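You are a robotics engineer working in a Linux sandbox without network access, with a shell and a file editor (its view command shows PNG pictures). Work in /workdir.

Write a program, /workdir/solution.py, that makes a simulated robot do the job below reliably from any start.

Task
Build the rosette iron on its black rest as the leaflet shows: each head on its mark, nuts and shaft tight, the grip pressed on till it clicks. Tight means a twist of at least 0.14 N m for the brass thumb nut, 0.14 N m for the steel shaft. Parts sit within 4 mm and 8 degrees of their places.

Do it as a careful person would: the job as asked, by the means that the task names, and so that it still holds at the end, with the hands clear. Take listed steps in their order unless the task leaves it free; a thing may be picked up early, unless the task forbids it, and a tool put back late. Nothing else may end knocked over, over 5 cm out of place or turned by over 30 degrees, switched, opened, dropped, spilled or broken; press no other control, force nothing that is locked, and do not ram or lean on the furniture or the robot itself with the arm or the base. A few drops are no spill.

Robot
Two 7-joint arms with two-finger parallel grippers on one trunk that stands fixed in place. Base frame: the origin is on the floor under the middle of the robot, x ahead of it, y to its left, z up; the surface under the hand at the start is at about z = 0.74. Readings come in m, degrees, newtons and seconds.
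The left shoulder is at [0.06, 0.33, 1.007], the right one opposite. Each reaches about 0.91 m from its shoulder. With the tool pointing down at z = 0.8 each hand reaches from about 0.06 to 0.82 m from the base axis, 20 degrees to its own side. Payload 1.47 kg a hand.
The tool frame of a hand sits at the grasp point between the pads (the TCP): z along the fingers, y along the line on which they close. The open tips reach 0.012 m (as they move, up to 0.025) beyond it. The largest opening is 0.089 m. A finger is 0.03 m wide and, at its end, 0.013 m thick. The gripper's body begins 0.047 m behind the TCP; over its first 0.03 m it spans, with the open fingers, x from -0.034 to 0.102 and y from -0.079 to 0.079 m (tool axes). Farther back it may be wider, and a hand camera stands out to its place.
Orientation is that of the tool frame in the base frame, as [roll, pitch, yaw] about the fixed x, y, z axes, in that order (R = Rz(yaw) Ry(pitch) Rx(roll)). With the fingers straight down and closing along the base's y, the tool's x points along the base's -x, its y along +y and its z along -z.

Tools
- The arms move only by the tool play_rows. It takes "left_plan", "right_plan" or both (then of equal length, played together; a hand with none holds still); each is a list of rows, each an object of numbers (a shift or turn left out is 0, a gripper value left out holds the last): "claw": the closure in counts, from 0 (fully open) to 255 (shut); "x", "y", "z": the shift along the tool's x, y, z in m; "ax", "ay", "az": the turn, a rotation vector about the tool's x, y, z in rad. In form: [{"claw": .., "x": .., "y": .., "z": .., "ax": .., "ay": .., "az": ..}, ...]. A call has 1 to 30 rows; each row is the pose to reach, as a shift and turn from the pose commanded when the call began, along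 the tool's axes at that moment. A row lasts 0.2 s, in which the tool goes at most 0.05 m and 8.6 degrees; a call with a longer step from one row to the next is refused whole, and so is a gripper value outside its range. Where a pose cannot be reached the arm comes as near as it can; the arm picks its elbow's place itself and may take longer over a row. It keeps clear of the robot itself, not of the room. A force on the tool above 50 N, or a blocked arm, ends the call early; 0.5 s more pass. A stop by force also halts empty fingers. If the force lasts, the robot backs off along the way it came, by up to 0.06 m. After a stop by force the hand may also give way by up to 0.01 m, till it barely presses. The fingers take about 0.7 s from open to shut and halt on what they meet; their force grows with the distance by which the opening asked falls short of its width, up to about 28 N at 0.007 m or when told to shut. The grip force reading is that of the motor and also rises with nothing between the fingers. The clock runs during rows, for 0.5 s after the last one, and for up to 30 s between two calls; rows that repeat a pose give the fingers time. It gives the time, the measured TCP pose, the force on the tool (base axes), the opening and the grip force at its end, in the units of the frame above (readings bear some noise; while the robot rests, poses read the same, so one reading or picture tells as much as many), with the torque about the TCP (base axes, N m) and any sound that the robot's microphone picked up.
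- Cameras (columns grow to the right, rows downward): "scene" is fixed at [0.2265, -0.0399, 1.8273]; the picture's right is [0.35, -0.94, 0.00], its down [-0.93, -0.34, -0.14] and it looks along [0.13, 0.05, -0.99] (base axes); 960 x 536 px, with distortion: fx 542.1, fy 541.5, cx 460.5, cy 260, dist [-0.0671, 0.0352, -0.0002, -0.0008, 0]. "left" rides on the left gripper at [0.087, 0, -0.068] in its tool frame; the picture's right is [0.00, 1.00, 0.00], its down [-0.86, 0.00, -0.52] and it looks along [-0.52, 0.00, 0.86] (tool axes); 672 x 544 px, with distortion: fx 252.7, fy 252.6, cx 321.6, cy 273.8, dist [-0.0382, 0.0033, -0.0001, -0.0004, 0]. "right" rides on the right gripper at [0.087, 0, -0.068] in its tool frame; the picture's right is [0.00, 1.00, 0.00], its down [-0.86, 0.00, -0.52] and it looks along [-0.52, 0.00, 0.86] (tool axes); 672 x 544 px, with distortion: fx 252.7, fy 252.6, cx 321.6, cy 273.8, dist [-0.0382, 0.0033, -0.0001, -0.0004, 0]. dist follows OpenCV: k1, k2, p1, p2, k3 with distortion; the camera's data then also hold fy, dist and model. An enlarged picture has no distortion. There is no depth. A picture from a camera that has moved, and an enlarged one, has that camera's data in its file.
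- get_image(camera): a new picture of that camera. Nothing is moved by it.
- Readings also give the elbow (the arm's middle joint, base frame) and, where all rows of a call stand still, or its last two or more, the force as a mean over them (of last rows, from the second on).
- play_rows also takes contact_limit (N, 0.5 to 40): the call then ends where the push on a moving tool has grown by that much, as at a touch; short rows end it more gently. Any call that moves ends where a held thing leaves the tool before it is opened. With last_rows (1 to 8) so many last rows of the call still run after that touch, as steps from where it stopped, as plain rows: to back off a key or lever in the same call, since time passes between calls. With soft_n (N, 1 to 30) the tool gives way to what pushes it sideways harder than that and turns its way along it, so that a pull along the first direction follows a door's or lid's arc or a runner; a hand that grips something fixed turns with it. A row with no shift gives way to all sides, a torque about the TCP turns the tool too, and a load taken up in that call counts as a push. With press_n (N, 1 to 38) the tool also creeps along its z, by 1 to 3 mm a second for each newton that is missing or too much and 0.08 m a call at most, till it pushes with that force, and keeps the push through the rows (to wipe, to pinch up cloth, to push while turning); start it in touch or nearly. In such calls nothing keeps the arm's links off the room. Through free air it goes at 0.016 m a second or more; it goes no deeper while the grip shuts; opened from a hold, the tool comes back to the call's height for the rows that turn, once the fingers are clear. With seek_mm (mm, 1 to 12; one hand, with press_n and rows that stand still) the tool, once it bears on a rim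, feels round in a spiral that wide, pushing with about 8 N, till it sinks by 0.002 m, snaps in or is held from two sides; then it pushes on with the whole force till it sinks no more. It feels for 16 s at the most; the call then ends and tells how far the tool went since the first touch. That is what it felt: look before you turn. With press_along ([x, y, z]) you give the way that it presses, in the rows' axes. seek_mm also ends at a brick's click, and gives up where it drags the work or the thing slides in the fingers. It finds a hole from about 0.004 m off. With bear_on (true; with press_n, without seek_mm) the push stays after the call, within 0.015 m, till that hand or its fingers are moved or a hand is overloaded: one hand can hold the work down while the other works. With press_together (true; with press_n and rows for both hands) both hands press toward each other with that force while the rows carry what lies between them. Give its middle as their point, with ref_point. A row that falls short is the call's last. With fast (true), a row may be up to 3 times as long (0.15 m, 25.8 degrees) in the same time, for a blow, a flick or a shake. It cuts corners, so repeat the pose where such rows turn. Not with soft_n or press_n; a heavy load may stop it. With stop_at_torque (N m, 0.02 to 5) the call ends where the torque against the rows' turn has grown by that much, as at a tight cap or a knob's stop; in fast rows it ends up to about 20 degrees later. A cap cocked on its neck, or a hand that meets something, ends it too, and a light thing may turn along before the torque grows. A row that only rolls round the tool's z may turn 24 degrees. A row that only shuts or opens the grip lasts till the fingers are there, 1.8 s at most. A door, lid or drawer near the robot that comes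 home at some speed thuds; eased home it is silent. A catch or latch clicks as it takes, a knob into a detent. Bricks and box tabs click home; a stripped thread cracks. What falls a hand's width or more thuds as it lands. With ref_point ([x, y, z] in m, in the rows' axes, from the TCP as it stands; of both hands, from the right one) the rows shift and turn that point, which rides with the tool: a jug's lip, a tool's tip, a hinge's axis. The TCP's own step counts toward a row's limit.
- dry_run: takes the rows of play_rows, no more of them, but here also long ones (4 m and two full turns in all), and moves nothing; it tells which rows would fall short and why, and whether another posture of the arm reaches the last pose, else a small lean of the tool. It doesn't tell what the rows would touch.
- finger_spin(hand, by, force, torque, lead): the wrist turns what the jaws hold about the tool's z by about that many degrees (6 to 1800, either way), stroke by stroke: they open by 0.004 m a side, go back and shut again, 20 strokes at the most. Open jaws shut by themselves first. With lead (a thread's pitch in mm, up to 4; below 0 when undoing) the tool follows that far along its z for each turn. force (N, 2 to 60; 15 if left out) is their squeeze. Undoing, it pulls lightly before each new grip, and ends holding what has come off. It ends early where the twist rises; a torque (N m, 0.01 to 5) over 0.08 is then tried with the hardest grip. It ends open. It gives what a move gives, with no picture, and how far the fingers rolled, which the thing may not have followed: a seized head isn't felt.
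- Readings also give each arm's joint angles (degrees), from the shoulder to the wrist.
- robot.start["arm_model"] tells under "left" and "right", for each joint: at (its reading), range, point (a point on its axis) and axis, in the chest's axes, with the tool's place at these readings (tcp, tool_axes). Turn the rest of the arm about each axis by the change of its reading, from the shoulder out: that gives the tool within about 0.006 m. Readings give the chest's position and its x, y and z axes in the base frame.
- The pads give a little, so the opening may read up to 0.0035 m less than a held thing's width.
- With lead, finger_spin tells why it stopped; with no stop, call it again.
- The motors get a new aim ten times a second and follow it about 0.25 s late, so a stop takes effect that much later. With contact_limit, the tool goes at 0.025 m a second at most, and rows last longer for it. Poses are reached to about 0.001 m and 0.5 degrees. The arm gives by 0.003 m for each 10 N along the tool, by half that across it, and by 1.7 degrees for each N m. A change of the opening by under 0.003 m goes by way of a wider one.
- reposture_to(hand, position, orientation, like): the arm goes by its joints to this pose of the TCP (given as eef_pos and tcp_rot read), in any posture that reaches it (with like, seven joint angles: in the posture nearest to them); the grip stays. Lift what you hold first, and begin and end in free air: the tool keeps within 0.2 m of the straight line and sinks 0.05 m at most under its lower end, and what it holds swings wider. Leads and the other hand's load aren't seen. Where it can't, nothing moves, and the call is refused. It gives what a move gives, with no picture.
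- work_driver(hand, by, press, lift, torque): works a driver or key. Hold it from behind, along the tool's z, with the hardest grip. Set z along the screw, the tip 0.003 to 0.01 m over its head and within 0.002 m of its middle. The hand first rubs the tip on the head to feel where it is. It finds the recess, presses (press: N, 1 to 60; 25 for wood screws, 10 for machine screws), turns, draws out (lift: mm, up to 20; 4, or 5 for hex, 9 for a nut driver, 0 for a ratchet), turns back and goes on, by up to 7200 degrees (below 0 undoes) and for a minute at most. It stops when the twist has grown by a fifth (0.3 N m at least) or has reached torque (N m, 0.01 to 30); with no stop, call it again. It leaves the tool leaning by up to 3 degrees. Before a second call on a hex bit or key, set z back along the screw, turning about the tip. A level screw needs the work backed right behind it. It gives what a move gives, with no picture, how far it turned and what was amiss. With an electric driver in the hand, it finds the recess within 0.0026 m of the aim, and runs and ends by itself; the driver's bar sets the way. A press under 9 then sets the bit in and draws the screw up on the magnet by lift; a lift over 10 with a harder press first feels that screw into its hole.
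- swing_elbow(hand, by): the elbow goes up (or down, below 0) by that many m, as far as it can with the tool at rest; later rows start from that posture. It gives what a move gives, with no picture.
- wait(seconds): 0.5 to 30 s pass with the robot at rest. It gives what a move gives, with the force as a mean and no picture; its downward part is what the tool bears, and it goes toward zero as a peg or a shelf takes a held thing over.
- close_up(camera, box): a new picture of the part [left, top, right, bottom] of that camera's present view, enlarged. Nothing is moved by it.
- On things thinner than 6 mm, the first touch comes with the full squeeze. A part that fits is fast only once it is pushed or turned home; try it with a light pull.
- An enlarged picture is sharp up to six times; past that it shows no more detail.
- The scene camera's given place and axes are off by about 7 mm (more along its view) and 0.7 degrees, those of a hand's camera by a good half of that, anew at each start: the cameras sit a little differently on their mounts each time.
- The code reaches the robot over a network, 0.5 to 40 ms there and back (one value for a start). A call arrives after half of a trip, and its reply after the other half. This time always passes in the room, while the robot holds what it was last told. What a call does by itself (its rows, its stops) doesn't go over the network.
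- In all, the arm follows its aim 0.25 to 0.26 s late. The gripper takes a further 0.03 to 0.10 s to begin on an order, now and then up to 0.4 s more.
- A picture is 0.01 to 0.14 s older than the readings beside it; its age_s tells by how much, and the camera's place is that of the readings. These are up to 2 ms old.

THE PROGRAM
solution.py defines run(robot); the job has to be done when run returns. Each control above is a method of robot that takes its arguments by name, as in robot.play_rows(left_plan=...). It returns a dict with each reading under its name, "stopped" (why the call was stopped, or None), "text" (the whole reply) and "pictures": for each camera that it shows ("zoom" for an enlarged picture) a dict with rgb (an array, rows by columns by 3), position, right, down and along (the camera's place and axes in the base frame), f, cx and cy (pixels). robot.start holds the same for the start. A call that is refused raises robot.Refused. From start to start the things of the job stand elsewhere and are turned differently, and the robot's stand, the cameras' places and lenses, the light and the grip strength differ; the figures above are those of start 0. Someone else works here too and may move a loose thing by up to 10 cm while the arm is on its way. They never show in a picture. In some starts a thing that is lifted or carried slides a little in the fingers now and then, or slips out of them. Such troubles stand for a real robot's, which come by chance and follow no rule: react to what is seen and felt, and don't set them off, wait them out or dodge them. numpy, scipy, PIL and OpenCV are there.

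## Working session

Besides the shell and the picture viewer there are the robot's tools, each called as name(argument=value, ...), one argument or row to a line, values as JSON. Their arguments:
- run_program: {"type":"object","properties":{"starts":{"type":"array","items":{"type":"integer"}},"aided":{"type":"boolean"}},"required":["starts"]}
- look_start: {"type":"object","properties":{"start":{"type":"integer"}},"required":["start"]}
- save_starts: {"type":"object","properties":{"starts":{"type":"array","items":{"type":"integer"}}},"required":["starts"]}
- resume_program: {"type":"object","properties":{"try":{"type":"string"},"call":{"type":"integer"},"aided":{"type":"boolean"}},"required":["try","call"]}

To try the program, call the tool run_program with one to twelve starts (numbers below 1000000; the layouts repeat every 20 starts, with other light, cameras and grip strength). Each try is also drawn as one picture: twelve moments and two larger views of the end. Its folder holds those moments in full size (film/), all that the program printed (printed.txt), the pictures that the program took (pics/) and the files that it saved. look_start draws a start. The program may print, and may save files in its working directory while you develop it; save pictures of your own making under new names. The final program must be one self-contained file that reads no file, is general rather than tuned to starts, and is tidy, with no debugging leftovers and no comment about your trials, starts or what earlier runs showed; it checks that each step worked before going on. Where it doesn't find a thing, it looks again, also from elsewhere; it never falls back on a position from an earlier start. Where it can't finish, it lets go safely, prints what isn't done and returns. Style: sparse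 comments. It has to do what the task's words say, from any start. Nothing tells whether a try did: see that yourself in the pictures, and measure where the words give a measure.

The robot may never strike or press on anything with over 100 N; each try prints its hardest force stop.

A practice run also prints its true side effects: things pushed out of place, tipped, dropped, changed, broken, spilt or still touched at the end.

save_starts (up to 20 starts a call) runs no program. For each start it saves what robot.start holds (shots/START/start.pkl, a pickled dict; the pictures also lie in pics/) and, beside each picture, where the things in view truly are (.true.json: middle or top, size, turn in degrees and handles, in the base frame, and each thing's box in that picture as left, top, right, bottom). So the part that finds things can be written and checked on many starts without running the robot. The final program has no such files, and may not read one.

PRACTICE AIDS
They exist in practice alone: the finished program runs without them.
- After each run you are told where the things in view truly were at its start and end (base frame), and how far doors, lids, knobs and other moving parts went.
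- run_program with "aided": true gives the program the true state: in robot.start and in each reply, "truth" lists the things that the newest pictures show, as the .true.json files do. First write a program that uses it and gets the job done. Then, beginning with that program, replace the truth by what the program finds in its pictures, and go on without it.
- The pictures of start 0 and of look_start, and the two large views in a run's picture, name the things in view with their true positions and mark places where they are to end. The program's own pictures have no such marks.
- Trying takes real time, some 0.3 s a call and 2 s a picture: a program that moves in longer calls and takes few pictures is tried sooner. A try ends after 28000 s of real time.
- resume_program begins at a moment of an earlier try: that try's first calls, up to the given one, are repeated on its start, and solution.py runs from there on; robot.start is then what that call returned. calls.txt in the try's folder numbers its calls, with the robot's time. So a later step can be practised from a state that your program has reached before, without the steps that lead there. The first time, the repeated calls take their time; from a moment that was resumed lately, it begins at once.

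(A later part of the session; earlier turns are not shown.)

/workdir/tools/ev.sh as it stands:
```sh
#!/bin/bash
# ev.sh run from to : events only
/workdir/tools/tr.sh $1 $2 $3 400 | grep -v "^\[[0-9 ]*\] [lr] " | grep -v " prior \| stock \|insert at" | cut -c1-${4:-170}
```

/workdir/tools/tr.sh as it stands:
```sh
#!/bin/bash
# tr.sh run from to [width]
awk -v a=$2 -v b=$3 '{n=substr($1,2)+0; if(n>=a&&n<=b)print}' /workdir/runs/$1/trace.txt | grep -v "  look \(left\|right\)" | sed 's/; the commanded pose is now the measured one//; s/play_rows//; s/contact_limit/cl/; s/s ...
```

run_program(
  starts=[81,82,83,84,85,86,87,88,89,90,91,92],
)

```text
start 81: the program ran to its end; ended at 2350 s after 860 calls; force stops 0; side effects: none; picture: runs/029_start81/film.png
truly, at the start (base frame, m): star head middle [0.638, 0.17, 0.773], turned 166.0 degrees; heart head middle [0.433, 0.445, 0.778], turned -95.0 degrees; wheel head middle [0.654, 0.266, 0.773], turned -11.0 degrees; flower head middle [0.635, 0.081, 0.773], turned -178.0 degrees; steel cross middle [0.484, -0.016, 0.763], turned -78.0 degrees; copper splash guard middle [0.474, -0.176, 0.753], turned 112.0 degrees; brass thumb nut middle [0.549, -0.204, 0.754], turned 149.0 degrees; brass thumb nut middle [0.385, 0.142, 0.746], turned 155.0 degrees; brass thumb nut middle [0.796, -0.11, 0.746], turned -91.0 degrees; brass thumb nut middle [0.721, -0.14, 0.746], turned 41.0 degrees; steel shaft middle [0.61, -0.081, 0.799], turned -87.0 degrees; wooden grip middle [0.678, -0.26, 0.782], turned 58.0 degrees; black iron rest middle [0.5, 0.14, 0.746], turned -90.0 degrees; green drying board middle [0.511, -0.098, 0.759], turned -87.0 degrees; short mould wall middle [0.522, -0.375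, 0.779], turned -90.0 degrees; yellow mould pin middle [0.596, -0.355, 0.78], turned -90.0 degrees
truly, at the end (base frame, m): star head middle [0.458, 0.175, 0.786], turned -173.0 degrees; heart head middle [0.437, 0.099, 0.786], turned -101.0 degrees; wheel head middle [0.521, 0.084, 0.786], turned -12.0 degrees; flower head middle [0.536, 0.163, 0.786], turned -160.0 degrees; steel cross middle [0.488, 0.13, 0.814], turned -101.0 degrees; copper splash guard middle [0.474, -0.176, 0.753], turned 112.0 degrees; brass thumb nut middle [0.458, 0.177, 0.809], turned 150.0 degrees; brass thumb nut middle [0.521, 0.084, 0.809], turned 134.0 degrees; brass thumb nut middle [0.442, 0.099, 0.809], turned -89.0 degrees; brass thumb nut middle [0.536, 0.163, 0.809], turned 63.0 degrees; steel shaft middle [0.628, 0.294, 0.791], turned -47.0 degrees; wooden grip middle [0.678, -0.26, 0.782], turned 58.0 degrees; long mould wall middle [0.42, -0.43, 0.779], turned -90.0 degrees; short mould wall middle [0.522, -0.375, 0.779], turned -90.0 degrees; long mould wall middle [0.47, -0.43, 0.779], turned -90.0 degrees; yellow mould pin middle [0.596, -0.355, 0.78], turned -90.0 degrees
[99] the wheel head on its mark: the wheel does not sit in its place
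[183] a nut on the flower head: the fingers met something beside the nut
[331] a nut on the wheel head: the nut is not where it was
[472] the shaft on the cross: the shaft has shifted in the fingers
[509] the shaft on the cross: the shaft does not sit in its place
[523] the shaft on the cross: the shaft is not where it was
[550] the shaft on the cross: the shaft is not where it was
[621] the shaft on the cross: the shaft is not where it was
[656] the shaft on the cross: the left arm did not get through: stopped in row 10 (left hand): the arm was blocked (
[687] the shaft on the cross: the shaft is not where it was
[709] the shaft on the cross: the shaft is not where it was
[717] the shaft on the cross: the shaft is not where it was
[764] the shaft on the cross: the shaft is not where it was
[786] the shaft on the cross: the shaft is not where it was
[811] the shaft on the cross: the shaft is not where it was
[835] the shaft on the cross: the shaft is not where it was
[859] the shaft on the cross: the shaft is not where it was
[860] Not done: the shaft on the cross; the shaft tight; the guard on the shaft; the grip on the shaft; the grip pre
[860] t 2349.7 calls 860 cpu 1001

start 82: the program ran to its end; ended at 1079 s after 569 calls; force stops 0; side effects: none; picture: runs/029_start82/film.png
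truly, at the start (base frame, m): star head middle [0.624, 0.121, 0.773], turned 179.0 degrees; heart head middle [0.48, 0.347, 0.778], turned 112.0 degrees; wheel head middle [0.472, 0.196, 0.778], turned -47.0 degrees; flower head middle [0.626, 0.229, 0.773], turned -113.0 degrees; steel cross middle [0.483, -0.293, 0.763], turned -77.0 degrees; copper splash guard middle [0.63, -0.056, 0.745], turned 54.0 degrees; brass thumb nut middle [0.454, 0.116, 0.746], turned -141.0 degrees; brass thumb nut middle [0.527, -0.4, 0.754], turned -41.0 degrees; brass thumb nut middle [0.515, -0.122, 0.746], turned 115.0 degrees; brass thumb nut middle [0.636, -0.358, 0.754], turned -40.0 degrees; steel shaft middle [0.587, -0.256, 0.799], turned -77.0 degrees; wooden grip middle [0.595, 0.034, 0.782], turned -45.0 degrees; green silicone mat middle [0.461, 0.263, 0.742], turned -90.0 degrees; black iron rest middle [0.45, -0.01, 0.746], turned -90.0 degrees; green drying board middle [0.492, -0.291, 0.759], turned -77.0 degrees; yellow mould pin middle [0.546, -0.505, 0.78], turned -90.0 degrees
truly, at the end (base frame, m): star head middle [0.409, 0.028, 0.782], turned 126.0 degrees; heart head middle [0.407, -0.05, 0.782], turned -90.0 degrees; wheel head middle [0.491, -0.05, 0.782], turned -90.0 degrees; flower head middle [0.49, 0.031, 0.782], turned -31.0 degrees; steel cross middle [0.451, -0.011, 0.81], turned -90.0 degrees; copper splash guard middle [0.452, -0.01, 0.866], turned 69.0 degrees; brass thumb nut middle [0.491, -0.05, 0.805], turned 170.0 degrees; brass thumb nut middle [0.412, -0.05, 0.805], turned -14.0 degrees; brass thumb nut middle [0.49, 0.031, 0.805], turned 121.0 degrees; brass thumb nut middle [0.411, 0.029, 0.805], turned -12.0 degrees; steel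 shaft middle [0.451, -0.011, 0.864], turned -39.0 degrees; wooden grip middle [0.451, -0.011, 0.914], turned -60.0 degrees; short mould wall middle [0.472, -0.525, 0.779], turned -90.0 degrees; yellow mould pin middle [0.546, -0.505, 0.78], turned -90.0 degrees; long mould wall middle [0.42, -0.58, 0.779], turned -90.0 degrees; yellow mould pin middle [0.546, -0.555, 0.78], turned -90.0 degrees
[569] The iron is built.
[569] t 1078.8 calls 569 cpu 117

start 83: the program ran to its end; ended at 1045 s after 520 calls; force stops 0; side effects: none; picture: runs/029_start83/film.png
truly, at the start (base frame, m): star head middle [0.466, 0.361, 0.778], turned 46.0 degrees; heart head middle [0.66, 0.415, 0.773], turned -162.0 degrees; wheel head middle [0.492, 0.528, 0.773], turned 123.0 degrees; flower head middle [0.348, 0.302, 0.776], turned 116.0 degrees; steel cross middle [0.475, -0.105, 0.763], turned -90.0 degrees; copper splash guard middle [0.529, -0.269, 0.745], turned 41.0 degrees; brass thumb nut middle [0.372, 0.023, 0.75], turned -178.0 degrees; brass thumb nut middle [0.429, -0.183, 0.754], turned -179.0 degrees; brass thumb nut middle [0.551, -0.185, 0.754], turned -32.0 degrees; brass thumb nut middle [0.667, -0.176, 0.746], turned -91.0 degrees; steel shaft middle [0.585, -0.093, 0.799], turned -90.0 degrees; wooden grip middle [0.587, 0.108, 0.782], turned 126.0 degrees; green drying board middle [0.485, -0.105, 0.759], turned -90.0 degrees; black iron rest middle [0.45, 0.14, 0.746], turned -90.0 degrees; green silicone mat middle [0.486, 0.352, 0.742], turned -102.0 degrees; yellow mould pin middle [0.546, -0.356, 0.78], turned -90.0 degrees
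truly, at the end (base frame, m): star head middle [0.413, 0.183, 0.782], turned -17.0 degrees; heart head middle [0.407, 0.101, 0.782], turned -91.0 degrees; wheel head middle [0.491, 0.101, 0.782], turned 88.0 degrees; flower head middle [0.491, 0.18, 0.782], turned 92.0 degrees; steel cross middle [0.451, 0.14, 0.81], turned -90.0 degrees; copper splash guard middle [0.451, 0.141, 0.866], turned 84.0 degrees; brass thumb nut middle [0.412, 0.18, 0.805], turned -115.0 degrees; brass thumb nut middle [0.491, 0.101, 0.805], turned -170.0 degrees; brass thumb nut middle [0.412, 0.101, 0.805], turned 38.0 degrees; brass thumb nut middle [0.491, 0.18, 0.805], turned -73.0 degrees; steel shaft middle [0.451, 0.14, 0.864], turned -52.0 degrees; wooden grip middle [0.451, 0.14, 0.914], turned 120.0 degrees; short mould wall middle [0.472, -0.375, 0.779], turned -90.0 degrees; yellow mould pin middle [0.546, -0.356, 0.78], turned -90.0 degrees; long mould wall middle [0.42, -0.43, 0.779], turned -90.0 degrees; yellow mould pin middle [0.546, -0.405, 0.78], turned -90.0 degrees
[209] a nut on the star head: the nut is not where it was
[220] a nut on the star head: the nut slipped
[520] The iron is built.
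[520] t 1045.2 calls 520 cpu 137

start 84: the program ran to its end; ended at 993 s after 447 calls; force stops 0; side effects: none; picture: runs/029_start84/film.png
truly, at the start (base frame, m): star head middle [0.624, 0.196, 0.773], turned 14.0 degrees; heart head middle [0.6, 0.067, 0.773], turned -81.0 degrees; wheel head middle [0.479, 0.279, 0.778], turned 101.0 degrees; flower head middle [0.443, 0.394, 0.773], turned 30.0 degrees; steel cross middle [0.508, -0.29, 0.763], turned 87.0 degrees; copper splash guard middle [0.372, -0.248, 0.753], turned -76.0 degrees; brass thumb nut middle [0.338, -0.112, 0.746], turned 22.0 degrees; brass thumb nut middle [0.631, -0.356, 0.75], turned 91.0 degrees; brass thumb nut middle [0.677, -0.273, 0.746], turned -118.0 degrees; brass thumb nut middle [0.426, -0.407, 0.746], turned 140.0 degrees; steel shaft middle [0.585, -0.243, 0.799], turned -90.0 degrees; wooden grip middle [0.421, -0.332, 0.79], turned -155.0 degrees; green drying board middle [0.485, -0.255, 0.759], turned -90.0 degrees; green silicone mat middle [0.443, 0.216, 0.742], turned -91.0 degrees; black iron rest middle [0.45, -0.01, 0.746], turned -90.0 degrees; yellow mould pin middle [0.546, -0.505, 0.78], turned -90.0 degrees
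truly, at the end (base frame, m): star head middle [0.412, 0.032, 0.782], turned -19.0 degrees; heart head middle [0.406, -0.049, 0.782], turned -90.0 degrees; wheel head middle [0.49, -0.05, 0.782], turned 89.0 degrees; flower head middle [0.491, 0.03, 0.782], turned -30.0 degrees; steel cross middle [0.451, -0.009, 0.81], turned 90.0 degrees; copper splash guard middle [0.451, -0.009, 0.866], turned -45.0 degrees; brass thumb nut middle [0.411, 0.03, 0.805], turned 29.0 degrees; brass thumb nut middle [0.49, -0.05, 0.805], turned 46.0 degrees; brass thumb nut middle [0.491, 0.03, 0.805], turned -106.0 degrees; brass thumb nut middle [0.411, -0.049, 0.805], turned -164.0 degrees; steel shaft middle [0.451, -0.009, 0.864], turned -55.0 degrees; wooden grip middle [0.451, -0.009, 0.914], turned -110.0 degrees; short mould wall middle [0.472, -0.525, 0.779], turned -90.0 degrees; yellow mould pin middle [0.546, -0.505, 0.78], turned -90.0 degrees; long mould wall middle [0.42, -0.58, 0.779], turned -90.0 degrees; yellow mould pin middle [0.546, -0.555, 0.78], turned -90.0 degrees
[447] The iron is built.
[447] t 992.9 calls 447 cpu 139

start 85: the program ran to its end; ended at 1092 s after 558 calls; force stops 0; side effects: none; picture: runs/029_start85/film.png
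truly, at the start (base frame, m): star head middle [0.547, 0.169, 0.773], turned -99.0 degrees; heart head middle [0.455, 0.345, 0.778], turned 71.0 degrees; wheel head middle [0.579, 0.404, 0.773], turned -1.0 degrees; flower head middle [0.363, 0.539, 0.773], turned -103.0 degrees; steel cross middle [0.573, 0.057, 0.759], turned -169.0 degrees; copper splash guard middle [0.439, -0.112, 0.753], turned 48.0 degrees; brass thumb nut middle [0.631, -0.275, 0.746], turned 37.0 degrees; brass thumb nut middle [0.576, -0.189, 0.754], turned -19.0 degrees; brass thumb nut middle [0.638, -0.112, 0.746], turned 28.0 degrees; brass thumb nut middle [0.361, -0.052, 0.754], turned -86.0 degrees; steel shaft middle [0.552, -0.103, 0.799], turned -91.0 degrees; wooden grip middle [0.266, 0.006, 0.782], turned 81.0 degrees; green silicone mat middle [0.404, 0.353, 0.742], turned -85.0 degrees; green drying board middle [0.452, -0.114, 0.759], turned -91.0 degrees; black iron rest middle [0.4, 0.14, 0.746], turned -90.0 degrees; iron leaflet middle [0.761, 0.168, 0.873], turned -89.0 degrees
truly, at the end (base frame, m): star head middle [0.364, 0.179, 0.782], turned -90.0 degrees; heart head middle [0.355, 0.099, 0.782], turned -89.0 degrees; wheel head middle [0.44, 0.1, 0.782], turned -48.0 degrees; flower head middle [0.441, 0.179, 0.782], turned -154.0 degrees; steel cross middle [0.4, 0.139, 0.81], turned 179.0 degrees; copper splash guard middle [0.401, 0.139, 0.866], turned 80.0 degrees; brass thumb nut middle [0.361, 0.179, 0.805], turned 76.0 degrees; brass thumb nut middle [0.44, 0.1, 0.805], turned -14.0 degrees; brass thumb nut middle [0.441, 0.179, 0.805], turned 51.0 degrees; brass thumb nut middle [0.36, 0.099, 0.805], turned -82.0 degrees; steel shaft middle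 [0.4, 0.139, 0.864], turned -61.0 degrees; wooden grip middle [0.4, 0.139, 0.914], turned 81.0 degrees; yellow mould pin middle [0.496, -0.355, 0.78], turned -90.0 degrees; short mould wall middle [0.422, -0.375, 0.779], turned -90.0 degrees; yellow mould pin middle [0.496, -0.405, 0.78], turned -90.0 degrees; yellow mould pin middle [0.496, -0.455, 0.78], turned -90.0 degrees
[558] The iron is built.
[558] t 1091.7 calls 558 cpu 118

start 86: the program ran to its end; ended at 1017 s after 474 calls; force stops 0; side effects: none; picture: runs/029_start86/film.png
truly, at the start (base frame, m): star head middle [0.476, 0.279, 0.778], turned -155.0 degrees; heart head middle [0.364, 0.297, 0.778], turned 35.0 degrees; wheel head middle [0.277, 0.281, 0.777], turned 67.0 degrees; flower head middle [0.535, 0.05, 0.773], turned -144.0 degrees; steel cross middle [0.382, -0.196, 0.763], turned 154.0 degrees; copper splash guard middle [0.586, -0.347, 0.749], turned 11.0 degrees; brass thumb nut middle [0.527, -0.426, 0.746], turned 77.0 degrees; brass thumb nut middle [0.582, -0.071, 0.746], turned -124.0 degrees; brass thumb nut middle [0.431, -0.418, 0.746], turned -16.0 degrees; brass thumb nut middle [0.347, -0.408, 0.746], turned 81.0 degrees; steel shaft middle [0.52, -0.219, 0.799], turned -86.0 degrees; wooden grip middle [0.431, 0.143, 0.787], turned -42.0 degrees; green drying board middle [0.421, -0.238, 0.759], turned -86.0 degrees; black iron rest middle [0.4, -0.01, 0.746], turned -90.0 degrees; green silicone mat middle [0.389, 0.233, 0.742], turned -85.0 degrees; iron leaflet middle [0.733, -0.037, 0.873], turned -90.0 degrees
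truly, at the end (base frame, m): star head middle [0.36, 0.028, 0.782], turned 124.0 degrees; heart head middle [0.357, -0.05, 0.782], turned -91.0 degrees; wheel head middle [0.44, -0.051, 0.782], turned 43.0 degrees; flower head middle [0.44, 0.029, 0.782], turned -150.0 degrees; steel cross middle [0.401, -0.012, 0.81], turned 180.0 degrees; copper splash guard middle [0.401, -0.011, 0.866], turned 52.0 degrees; brass thumb nut middle [0.44, -0.051, 0.805], turned 103.0 degrees; brass thumb nut middle [0.44, 0.029, 0.805], turned -130.0 degrees; brass thumb nut middle [0.362, 0.03, 0.805], turned 24.0 degrees; brass thumb nut middle [0.362, -0.051, 0.805], turned 120.0 degrees; steel shaft middle [0.401, -0.012, 0.864], turned -53.0 degrees; wooden grip middle [0.401, -0.012, 0.914], turned -59.0 degrees; yellow mould pin middle [0.496, -0.505, 0.78], turned -90.0 degrees; short mould wall middle [0.422, -0.525, 0.779], turned -90.0 degrees; yellow mould pin middle [0.496, -0.555, 0.78], turned -90.0 degrees; yellow mould pin middle [0.496, -0.605, 0.78], turned -90.0 degrees
[116] the heart head on its mark: the heart is not where it was
[474] The iron is built.
[474] t 1016.9 calls 474 cpu 138

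start 87: the program ran to its end; ended at 926 s after 428 calls; force stops 0; side effects: none; picture: runs/029_start87/film.png
truly, at the start (base frame, m): star head middle [0.534, 0.385, 0.773], turned -127.0 degrees; heart head middle [0.675, 0.23, 0.773], turned -21.0 degrees; wheel head middle [0.385, 0.242, 0.776], turned 90.0 degrees; flower head middle [0.644, -0.016, 0.773], turned -49.0 degrees; steel cross middle [0.532, -0.187, 0.763], turned 25.0 degrees; copper splash guard middle [0.549, -0.344, 0.753], turned -73.0 degrees; brass thumb nut middle [0.372, -0.147, 0.746], turned 174.0 degrees; brass thumb nut middle [0.653, -0.288, 0.754], turned -65.0 degrees; brass thumb nut middle [0.474, -0.397, 0.746], turned 173.0 degrees; brass thumb nut middle [0.383, -0.094, 0.746], turned 137.0 degrees; steel shaft middle [0.635, -0.243, 0.799], turned -90.0 degrees; wooden grip middle [0.432, -0.247, 0.79], turned -137.0 degrees; green silicone mat middle [0.503, 0.206, 0.742], turned -92.0 degrees; black iron rest middle [0.5, -0.01, 0.746], turned -90.0 degrees; green drying board middle [0.535, -0.255, 0.759], turned -90.0 degrees; iron leaflet middle [0.827, -0.05, 0.873], turned -85.0 degrees
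truly, at the end (base frame, m): star head middle [0.462, 0.028, 0.782], turned -162.0 degrees; heart head middle [0.457, -0.049, 0.782], turned -90.0 degrees; wheel head middle [0.541, -0.049, 0.782], turned 43.0 degrees; flower head middle [0.54, 0.03, 0.782], turned -32.0 degrees; steel cross middle [0.501, -0.01, 0.81], turned 1.0 degrees; copper splash guard middle [0.502, -0.009, 0.866], turned -42.0 degrees; brass thumb nut middle [0.461, 0.03, 0.805], turned 170.0 degrees; brass thumb nut middle [0.541, -0.049, 0.805], turned -53.0 degrees; brass thumb nut middle [0.462, -0.049, 0.805], turned -162.0 degrees; brass thumb nut middle [0.54, 0.03, 0.805], turned 132.0 degrees; steel shaft middle [0.501, -0.01, 0.864], turned -52.0 degrees; wooden grip middle [0.501, -0.01, 0.914], turned -107.0 degrees; long mould wall middle [0.42, -0.58, 0.779], turned -90.0 degrees; short mould wall middle [0.522, -0.525, 0.779], turned -90.0 degrees; long mould wall middle [0.47, -0.58, 0.779], turned -90.0 degrees; yellow mould pin middle [0.596, -0.506, 0.78], turned -90.0 degrees
[97] the heart head on its mark: the heart is not where it was
[428] The iron is built.
[428] t 926.4 calls 428 cpu 120

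start 88: the program ran to its end; ended at 1063 s after 506 calls; force stops 0; side effects: none; picture: runs/029_start88/film.png
truly, at the start (base frame, m): star head middle [0.603, 0.116, 0.773], turned -91.0 degrees; heart head middle [0.554, 0.3, 0.778], turned 62.0 degrees; wheel head middle [0.438, 0.545, 0.773], turned -78.0 degrees; flower head middle [0.381, 0.337, 0.778], turned 123.0 degrees; steel cross middle [0.499, -0.054, 0.763], turned 85.0 degrees; copper splash guard middle [0.485, -0.24, 0.75], turned -128.0 degrees; brass thumb nut middle [0.636, -0.069, 0.746], turned 101.0 degrees; brass thumb nut middle [0.312, -0.053, 0.746], turned -177.0 degrees; brass thumb nut middle [0.333, 0.081, 0.746], turned 177.0 degrees; brass thumb nut middle [0.421, -0.226, 0.75], turned 109.0 degrees; steel shaft middle [0.585, -0.093, 0.799], turned -90.0 degrees; wooden grip middle [0.454, 0.252, 0.782], turned 59.0 degrees; green drying board middle [0.485, -0.105, 0.759], turned -90.0 degrees; black iron rest middle [0.45, 0.14, 0.746], turned -90.0 degrees; yellow mould pin middle [0.546, -0.356, 0.78], turned -90.0 degrees; short mould wall middle [0.472, -0.375, 0.779], turned -90.0 degrees
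truly, at the end (base frame, m): star head middle [0.414, 0.181, 0.782], turned -90.0 degrees; heart head middle [0.405, 0.101, 0.782], turned -90.0 degrees; wheel head middle [0.49, 0.099, 0.782], turned -136.0 degrees; flower head middle [0.491, 0.179, 0.782], turned 150.0 degrees; steel cross middle [0.45, 0.139, 0.81], turned 89.0 degrees; copper splash guard middle [0.451, 0.138, 0.866], turned -96.0 degrees; brass thumb nut middle [0.41, 0.101, 0.805], turned 114.0 degrees; brass thumb nut middle [0.411, 0.181, 0.805], turned -135.0 degrees; brass thumb nut middle [0.491, 0.179, 0.805], turned 167.0 degrees; brass thumb nut middle [0.49, 0.099, 0.805], turned 93.0 degrees; steel shaft middle [0.45, 0.139, 0.864], turned -63.0 degrees; wooden grip middle [0.45, 0.139, 0.914], turned 45.0 degrees; short mould wall middle [0.472, -0.375, 0.779], turned -90.0 degrees; yellow mould pin middle [0.546, -0.356, 0.78], turned -90.0 degrees; long mould wall middle [0.42, -0.43, 0.779], turned -90.0 degrees; yellow mould pin middle [0.546, -0.405, 0.78], turned -90.0 degrees
[171] a nut on the flower head: the fingers missed the nut
[506] The iron is built.
[506] t 1063.5 calls 506 cpu 143

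start 89: the program ran to its end; ended at 1837 s after 651 calls; force stops 0; side effects: none; picture: runs/029_start89/film.png
truly, at the start (base frame, m): star head middle [0.654, 0.317, 0.773], turned -98.0 degrees; heart head middle [0.669, 0.42, 0.773], turned -102.0 degrees; wheel head middle [0.491, 0.493, 0.773], turned -102.0 degrees; flower head middle [0.438, 0.221, 0.777], turned 103.0 degrees; steel cross middle [0.514, -0.081, 0.763], turned -17.0 degrees; copper splash guard middle [0.389, -0.235, 0.752], turned 169.0 degrees; brass thumb nut middle [0.391, 0.004, 0.746], turned 13.0 degrees; brass thumb nut middle [0.489, -0.324, 0.746], turned -118.0 degrees; brass thumb nut middle [0.721, -0.153, 0.746], turned 88.0 degrees; brass thumb nut middle [0.735, -0.243, 0.746], turned -17.0 degrees; steel shaft middle [0.635, -0.143, 0.799], turned -90.0 degrees; wooden grip middle [0.633, 0.176, 0.782], turned 11.0 degrees; green drying board middle [0.535, -0.155, 0.759], turned -90.0 degrees; black iron rest middle [0.5, 0.09, 0.746], turned -90.0 degrees; green silicone mat middle [0.51, 0.325, 0.742], turned -90.0 degrees; yellow mould pin middle [0.596, -0.405, 0.78], turned -90.0 degrees
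truly, at the end (base frame, m): star head middle [0.463, 0.128, 0.782], turned -163.0 degrees; heart head middle [0.455, 0.05, 0.782], turned -89.0 degrees; wheel head middle [0.54, 0.049, 0.782], turned -138.0 degrees; flower head middle [0.541, 0.129, 0.782], turned 28.0 degrees; steel cross middle [0.5, 0.089, 0.81], turned -1.0 degrees; copper splash guard middle [0.5, 0.088, 0.866], turned -160.0 degrees; brass thumb nut middle [0.541, 0.129, 0.805], turned 26.0 degrees; brass thumb nut middle [0.462, 0.13, 0.805], turned -97.0 degrees; brass thumb nut middle [0.46, 0.05, 0.805], turned 110.0 degrees; brass thumb nut middle [0.54, 0.049, 0.805], turned -11.0 degrees; steel shaft middle [0.5, 0.089, 0.864], turned -62.0 degrees; wooden grip middle [0.5, 0.089, 0.914], turned 1.0 degrees; long mould wall middle [0.42, -0.48, 0.779], turned -90.0 degrees; short mould wall middle [0.522, -0.425, 0.779], turned -90.0 degrees; long mould wall middle [0.47, -0.48, 0.779], turned -90.0 degrees; yellow mould pin middle [0.596, -0.405, 0.78], turned -90.0 degrees
[57] the flower head on its mark: the flower does not lie in the fingers as it was taken
[59] the flower head on its mark: the flower slipped
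[87] the flower head on its mark: the flower is not where it was
[95] the flower head on its mark: the flower is not where it was
[103] the flower head on its mark: the flower is not where it was
[112] the flower head on its mark: the flower is not where it was
[120] the flower head on its mark: the flower is not where it was
[128] the flower head on its mark: the flower is not where it was
[137] the flower head on its mark: the flower is not where it was
[146] the flower head on its mark: the flower is not where it was
[437] a nut on the wheel head: the nut is not where it was
[651] The iron is built.
[651] t 1836.5 calls 651 cpu 720

start 90: the program ran to its end; ended at 1319 s after 558 calls; force stops 0; side effects: none; picture: runs/029_start90/film.png
truly, at the start (base frame, m): star head middle [0.412, 0.23, 0.778], turned -12.0 degrees; heart head middle [0.528, 0.334, 0.776], turned 132.0 degrees; wheel head middle [0.601, -0.018, 0.773], turned -112.0 degrees; flower head middle [0.396, 0.133, 0.778], turned -159.0 degrees; steel cross middle [0.438, -0.258, 0.763], turned -143.0 degrees; copper splash guard middle [0.453, -0.395, 0.753], turned -171.0 degrees; brass thumb nut middle [0.34, -0.382, 0.754], turned 165.0 degrees; brass thumb nut middle [0.519, -0.005, 0.746], turned -111.0 degrees; brass thumb nut middle [0.571, -0.109, 0.746], turned 153.0 degrees; brass thumb nut middle [0.718, -0.302, 0.746], turned 163.0 degrees; steel shaft middle [0.535, -0.293, 0.799], turned -90.0 degrees; wooden grip middle [0.28, -0.25, 0.782], turned -43.0 degrees; black iron rest middle [0.4, -0.06, 0.746], turned -90.0 degrees; green silicone mat middle [0.471, 0.213, 0.742], turned -79.0 degrees; green drying board middle [0.435, -0.305, 0.759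], turned -90.0 degrees; yellow mould pin middle [0.496, -0.555, 0.78], turned -90.0 degrees
truly, at the end (base frame, m): star head middle [0.361, -0.018, 0.782], turned -17.0 degrees; heart head middle [0.356, -0.1, 0.782], turned -92.0 degrees; wheel head middle [0.441, -0.1, 0.782], turned -89.0 degrees; flower head middle [0.441, -0.02, 0.782], turned -151.0 degrees; steel cross middle [0.4, -0.061, 0.81], turned -90.0 degrees; copper splash guard middle [0.4, -0.061, 0.866], turned -125.0 degrees; brass thumb nut middle [0.441, -0.1, 0.805], turned 160.0 degrees; brass thumb nut middle [0.441, -0.02, 0.805], turned -145.0 degrees; brass thumb nut middle [0.36, -0.02, 0.805], turned 147.0 degrees; brass thumb nut middle [0.361, -0.1, 0.805], turned -159.0 degrees; steel shaft middle [0.4, -0.061, 0.864], turned -62.0 degrees; wooden grip middle [0.4, -0.061, 0.914], turned -29.0 degrees; yellow mould pin middle [0.496, -0.555, 0.78], turned -90.0 degrees; short mould wall middle [0.422, -0.575, 0.779], turned -90.0 degrees; yellow mould pin middle [0.496, -0.605, 0.78], turned -90.0 degrees; yellow mould pin middle [0.496, -0.655, 0.78], turned -90.0 degrees
[110] the heart head on its mark: the left arm cannot reach [0.52 0.33 0.92]
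[116] the heart head on its mark: the left arm cannot reach [0.52 0.33 0.92]
[123] the heart head on its mark: the left arm cannot reach [0.52 0.33 0.92]
[130] the heart head on its mark: the left arm cannot reach [0.52 0.33 0.92]
[138] the heart head on its mark: the left arm cannot reach [0.52 0.33 0.92]
[145] the heart head on its mark: the left arm cannot reach [0.52 0.33 0.92]
[152] the heart head on its mark: the left arm cannot reach [0.52 0.33 0.92]
[165] the heart head on its mark: the heart is not where it was
[558] The iron is built.
[558] t 1318.7 calls 558 cpu 343

start 91: the program ran to its end; ended at 1222 s after 579 calls; force stops 0; side effects: none; picture: runs/029_start91/film.png
truly, at the start (base frame, m): star head middle [0.541, 0.029, 0.773], turned -130.0 degrees; heart head middle [0.575, 0.191, 0.773], turned 74.0 degrees; wheel head middle [0.371, 0.319, 0.778], turned 138.0 degrees; flower head middle [0.428, 0.127, 0.778], turned 71.0 degrees; steel cross middle [0.373, -0.225, 0.763], turned 8.0 degrees; copper splash guard middle [0.689, -0.369, 0.745], turned -7.0 degrees; brass thumb nut middle [0.379, -0.486, 0.746], turned -79.0 degrees; brass thumb nut middle [0.541, -0.255, 0.754], turned 109.0 degrees; brass thumb nut middle [0.486, -0.198, 0.754], turned 74.0 degrees; brass thumb nut middle [0.52, -0.488, 0.746], turned -115.0 degrees; steel shaft middle [0.516, -0.293, 0.799], turned -94.0 degrees; wooden grip middle [0.408, -0.382, 0.79], turned 35.0 degrees; black iron rest middle [0.4, -0.06, 0.746], turned -90.0 degrees; yellow mould pin middle [0.496, -0.556, 0.78], turned -90.0 degrees; green silicone mat middle [0.443, 0.209, 0.742], turned -104.0 degrees; short mould wall middle [0.422, -0.575, 0.779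], turned -90.0 degrees
truly, at the end (base frame, m): star head middle [0.361, -0.023, 0.782], turned -165.0 degrees; heart head middle [0.357, -0.099, 0.782], turned -90.0 degrees; wheel head middle [0.441, -0.099, 0.782], turned 90.0 degrees; flower head middle [0.441, -0.019, 0.782], turned 92.0 degrees; steel cross middle [0.401, -0.06, 0.81], turned 1.0 degrees; copper splash guard middle [0.402, -0.061, 0.866], turned 38.0 degrees; brass thumb nut middle [0.441, -0.099, 0.805], turned -37.0 degrees; brass thumb nut middle [0.362, -0.099, 0.805], turned 122.0 degrees; brass thumb nut middle [0.361, -0.021, 0.805], turned -26.0 degrees; brass thumb nut middle [0.441, -0.019, 0.805], turned -77.0 degrees; steel shaft middle [0.401, -0.06, 0.864], turned -44.0 degrees; wooden grip middle [0.401, -0.06, 0.914], turned 95.0 degrees; yellow mould pin middle [0.496, -0.556, 0.78], turned -90.0 degrees; short mould wall middle [0.422, -0.575, 0.779], turned -90.0 degrees; yellow mould pin middle [0.496, -0.605, 0.78], turned -90.0 degrees; yellow mould pin middle [0.496, -0.655, 0.78], turned -90.0 degrees
[134] the cross on the studs: the cross slipped
[164] a nut on the star head: the nut slipped
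[579] The iron is built.
[579] t 1222.3 calls 579 cpu 270

start 92: the program ran to its end; ended at 877 s after 516 calls; force stops 0; side effects: none; picture: runs/029_start92/film.png
truly, at the start (base frame, m): star head middle [0.58, 0.387, 0.778], turned 60.0 degrees; heart head middle [0.368, 0.481, 0.773], turned 130.0 degrees; wheel head middle [0.384, 0.334, 0.776], turned 43.0 degrees; flower head middle [0.612, 0.19, 0.773], turned -140.0 degrees; steel cross middle [0.475, -0.155, 0.763], turned -90.0 degrees; copper splash guard middle [0.704, -0.185, 0.745], turned 102.0 degrees; brass thumb nut middle [0.6, 0.08, 0.746], turned 68.0 degrees; brass thumb nut middle [0.391, -0.318, 0.746], turned 104.0 degrees; brass thumb nut middle [0.441, -0.306, 0.746], turned 138.0 degrees; brass thumb nut middle [0.568, 0.039, 0.746], turned -93.0 degrees; steel shaft middle [0.585, -0.143, 0.799], turned -90.0 degrees; wooden grip middle [0.334, -0.162, 0.782], turned 157.0 degrees; green drying board middle [0.485, -0.155, 0.759], turned -90.0 degrees; green silicone mat middle [0.5, 0.357, 0.742], turned -83.0 degrees; black iron rest middle [0.45, 0.09, 0.746], turned -90.0 degrees; yellow mould pin middle [0.546, -0.405, 0.78], turned -90.0 degrees
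truly, at the end (base frame, m): star head middle [0.409, 0.131, 0.782], turned 53.0 degrees; heart head middle [0.406, 0.05, 0.782], turned -90.0 degrees; wheel head middle [0.491, 0.05, 0.782], turned 0.0 degrees; flower head middle [0.49, 0.131, 0.782], turned -152.0 degrees; steel cross middle [0.451, 0.09, 0.81], turned -89.0 degrees; copper splash guard middle [0.704, -0.185, 0.745], turned 102.0 degrees; brass thumb nut middle [0.411, 0.13, 0.805], turned 48.0 degrees; brass thumb nut middle [0.391, -0.318, 0.746], turned 104.0 degrees; brass thumb nut middle [0.441, -0.306, 0.746], turned 138.0 degrees; brass thumb nut middle [0.49, 0.131, 0.805], turned -110.0 degrees; steel shaft middle [0.585, -0.143, 0.799], turned -90.0 degrees; wooden grip middle [0.334, -0.162, 0.782], turned 157.0 degrees; short mould wall middle [0.472, -0.425, 0.779], turned -90.0 degrees; yellow mould pin middle [0.546, -0.405, 0.78], turned -90.0 degrees; long mould wall middle [0.42, -0.48, 0.779], turned -90.0 degrees; yellow mould pin middle [0.546, -0.455, 0.78], turned -90.0 degrees
[417] a nut on the wheel head: the nut was not found
[515] a nut on the wheel head: the nut was not found
[516] Not done: a nut on the wheel head; the nut on the wheel head tight; a nut on the heart head; the nut on the he
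[516] t 876.5 calls 516 cpu 136
```

```bash
cd /workdir; tools/ev.sh 029_start81 0 185 200; grep CAL runs/029_start81/trace.txt
```

```text
[20 32] CAL [ 5.02 -2.39 -3.57] [-0.29 0.15 -0.3 ] [500.1 140.1 748.9] yaw 0.0 tilt 0.0 rms 0.078
[45 72] CAL [1.32 2.67 2.64] [-0.12 -0.15 0.21] [500.3 140.4 748.3] yaw 0.1 tilt 0.0 rms 0.116
[58 93] STEP place flower
[63 104] measure flower [635.6 81.4 739.7] yaw 32.0 tilt 0.0 score 0.56 
[66 111] picked left flower [ 1.1 0. 44.2] yaw -150.1 tilt 179.9 lean 0
[69 115] hold flower [ 1.4 0.4 44.6] yaw -150.1 tilt 179.7 score 1.38 
[74 124] inserted flower 2.7
[77 126] hold flower [ 1.4 0.3 44.6] yaw -150.3 tilt 179.7 score 1.37 
[79 132] inserted flower 0.3
[81 135] released flower [540.3 180.9 748.6] yaw 60.3 tilt 0.1 lean 0
[82 135] sits True flower [ 0.6 -0.3 0.4] yaw 0.2 tilt 0.2 
[82 135] DONE flower cpu 28
[82 135] STEP place wheel
[88 145] measure wheel [654.8 266.2 739.3] yaw 33.9 tilt 0.0 score 0.61 
[92 153] picked left wheel [ 0.3 0.2 46.1] yaw -105.0 tilt 179.9 lean 0
[94 156] hold wheel [ 1.8 0. 55.9] yaw -104.3 tilt 178.1 score 1.31 
[96 162] inserted wheel 1.4
[98 164] released wheel [539.8 99.9 749.7] yaw 45.0 tilt 0.2 lean 2
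[99 164] sits False wheel [-0.5 -1.7 1.9] yaw -0.3 tilt 3.2 
[99 164] TROUBLE the wheel head on its mark: the wheel does not sit in its place
[99 164] STEP place wheel
[103 172] measure wheel [541.2 99.1 750.3] yaw 44.8 tilt 3.3 score 0.66 
[103 172] sits False wheel [ 0.8 -1.4 2. ] yaw 44.7 tilt 3.3 
[111 190] measure wheel [541. 98.6 750.6] yaw 44.6 tilt 3.6 score 0.67 
[114 197] picked right wheel [ 2.5 -0. 45.8] yaw 75.1 tilt 179.8 lean 4
[116 198] hold wheel [ 3. -0. 45.6] yaw 75.1 tilt 179.4 score 1.38 
[118 205] inserted wheel 0.0
[120 208] released wheel [540.5 99.6 748.9] yaw 44.7 tilt 0.1 lean 1
[121 208] sits True wheel [-0.1 -0.5 0.1] yaw -0.4 tilt 0.2 
[121 208] DONE wheel cpu 46
[121 208] STEP place star
[128 222] measure star [639.2 173. 739. ] yaw 40.1 tilt 0.0 score 0.58 
[131 229] picked left star [ 1.6 0.2 44.7] yaw -59.9 tilt 179.9 lean 0
[133 232] hold star [ 1.3 0.3 45. ] yaw -60.1 tilt 179.7 score 1.25 
[135 239] inserted star 0.6
[137 241] released star [459.4 179.7 748.9] yaw 72.1 tilt 0.2 lean 0
[138 241] sits True star [-0.4 0.7 0.4] yaw 0.1 tilt 0.3 
[138 241] DONE star cpu 51
[138 241] STEP place heart
[146 254] measure heart [438.9 444.3 744.3] yaw -4.6 tilt 0.0 score 0.63 
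[149 260] picked left heart [ 0.2 0.2 43.8] yaw 45.0 tilt 179.9 lean 0
[151 264] hold heart [-0.2 0.4 43.8] yaw 45.2 tilt 179.9 score 1.15 
[153 271] inserted heart 0.0
[155 273] released heart [460.1 100.5 748.4] yaw 0.1 tilt 0.2 lean 0
[156 273] sits True heart [0. 0.6 0.3] yaw 0.3 tilt 0.2 
[156 273] DONE heart cpu 57
[156 273] STEP place cross
[162 282] measure cross [484.8 -15.6 747. ] yaw 11.6 tilt 0.0 score 0.64 
[165 287] picked left cross [ 1.2 0.3 31.5] yaw 0.1 tilt 180.0 lean 0
[169 292] hold cross [ 0.6 0.3 31.5] yaw 0.3 tilt 179.7 score 1.37 
[169 292] locate flower True [541.3 181.2 748.4] yaw 60.2 tilt 0.1 score 0.62 
[169 292] locate wheel True [541.1 100. 748.8] yaw 44.8 tilt 0.1 score 0.72 
[169 292] locate star False [459.5 180.1 748.3] yaw 72.2 tilt 0.0 score 0.07 
[169 292] locate heart False [460.4 100.9 748.3] yaw 0.4 tilt 0.0 score 0.16 
[171 301] inserted cross -0.5
[173 303] released cross [499.3 140.5 794.4] yaw 0.0 tilt 0.4 lean 0
[174 303] sits True cross [-0.2 0.4 -0.5] yaw -0.0 tilt 0.1 
[174 303] DONE cross cpu 61
[174 303] STEP place flower nut
[179 313] measure nut [385.1 142.6 739.3] yaw 179.1 tilt 0.0 score 0.41 
[183 327] TROUBLE a nut on the flower head: the fingers met something beside the nut
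[183 327] STEP place flower nut
[20 32] CAL [ 5.02 -2.39 -3.57] [-0.29  0.15 -0.3 ] [500.1 140.1 748.9] yaw 0.0 tilt 0.0 rms 0.078
[45 72] CAL [1.32 2.67 2.64] [-0.12 -0.15  0.21] [500.3 140.4 748.3] yaw 0.1 tilt 0.0 rms 0.116
```

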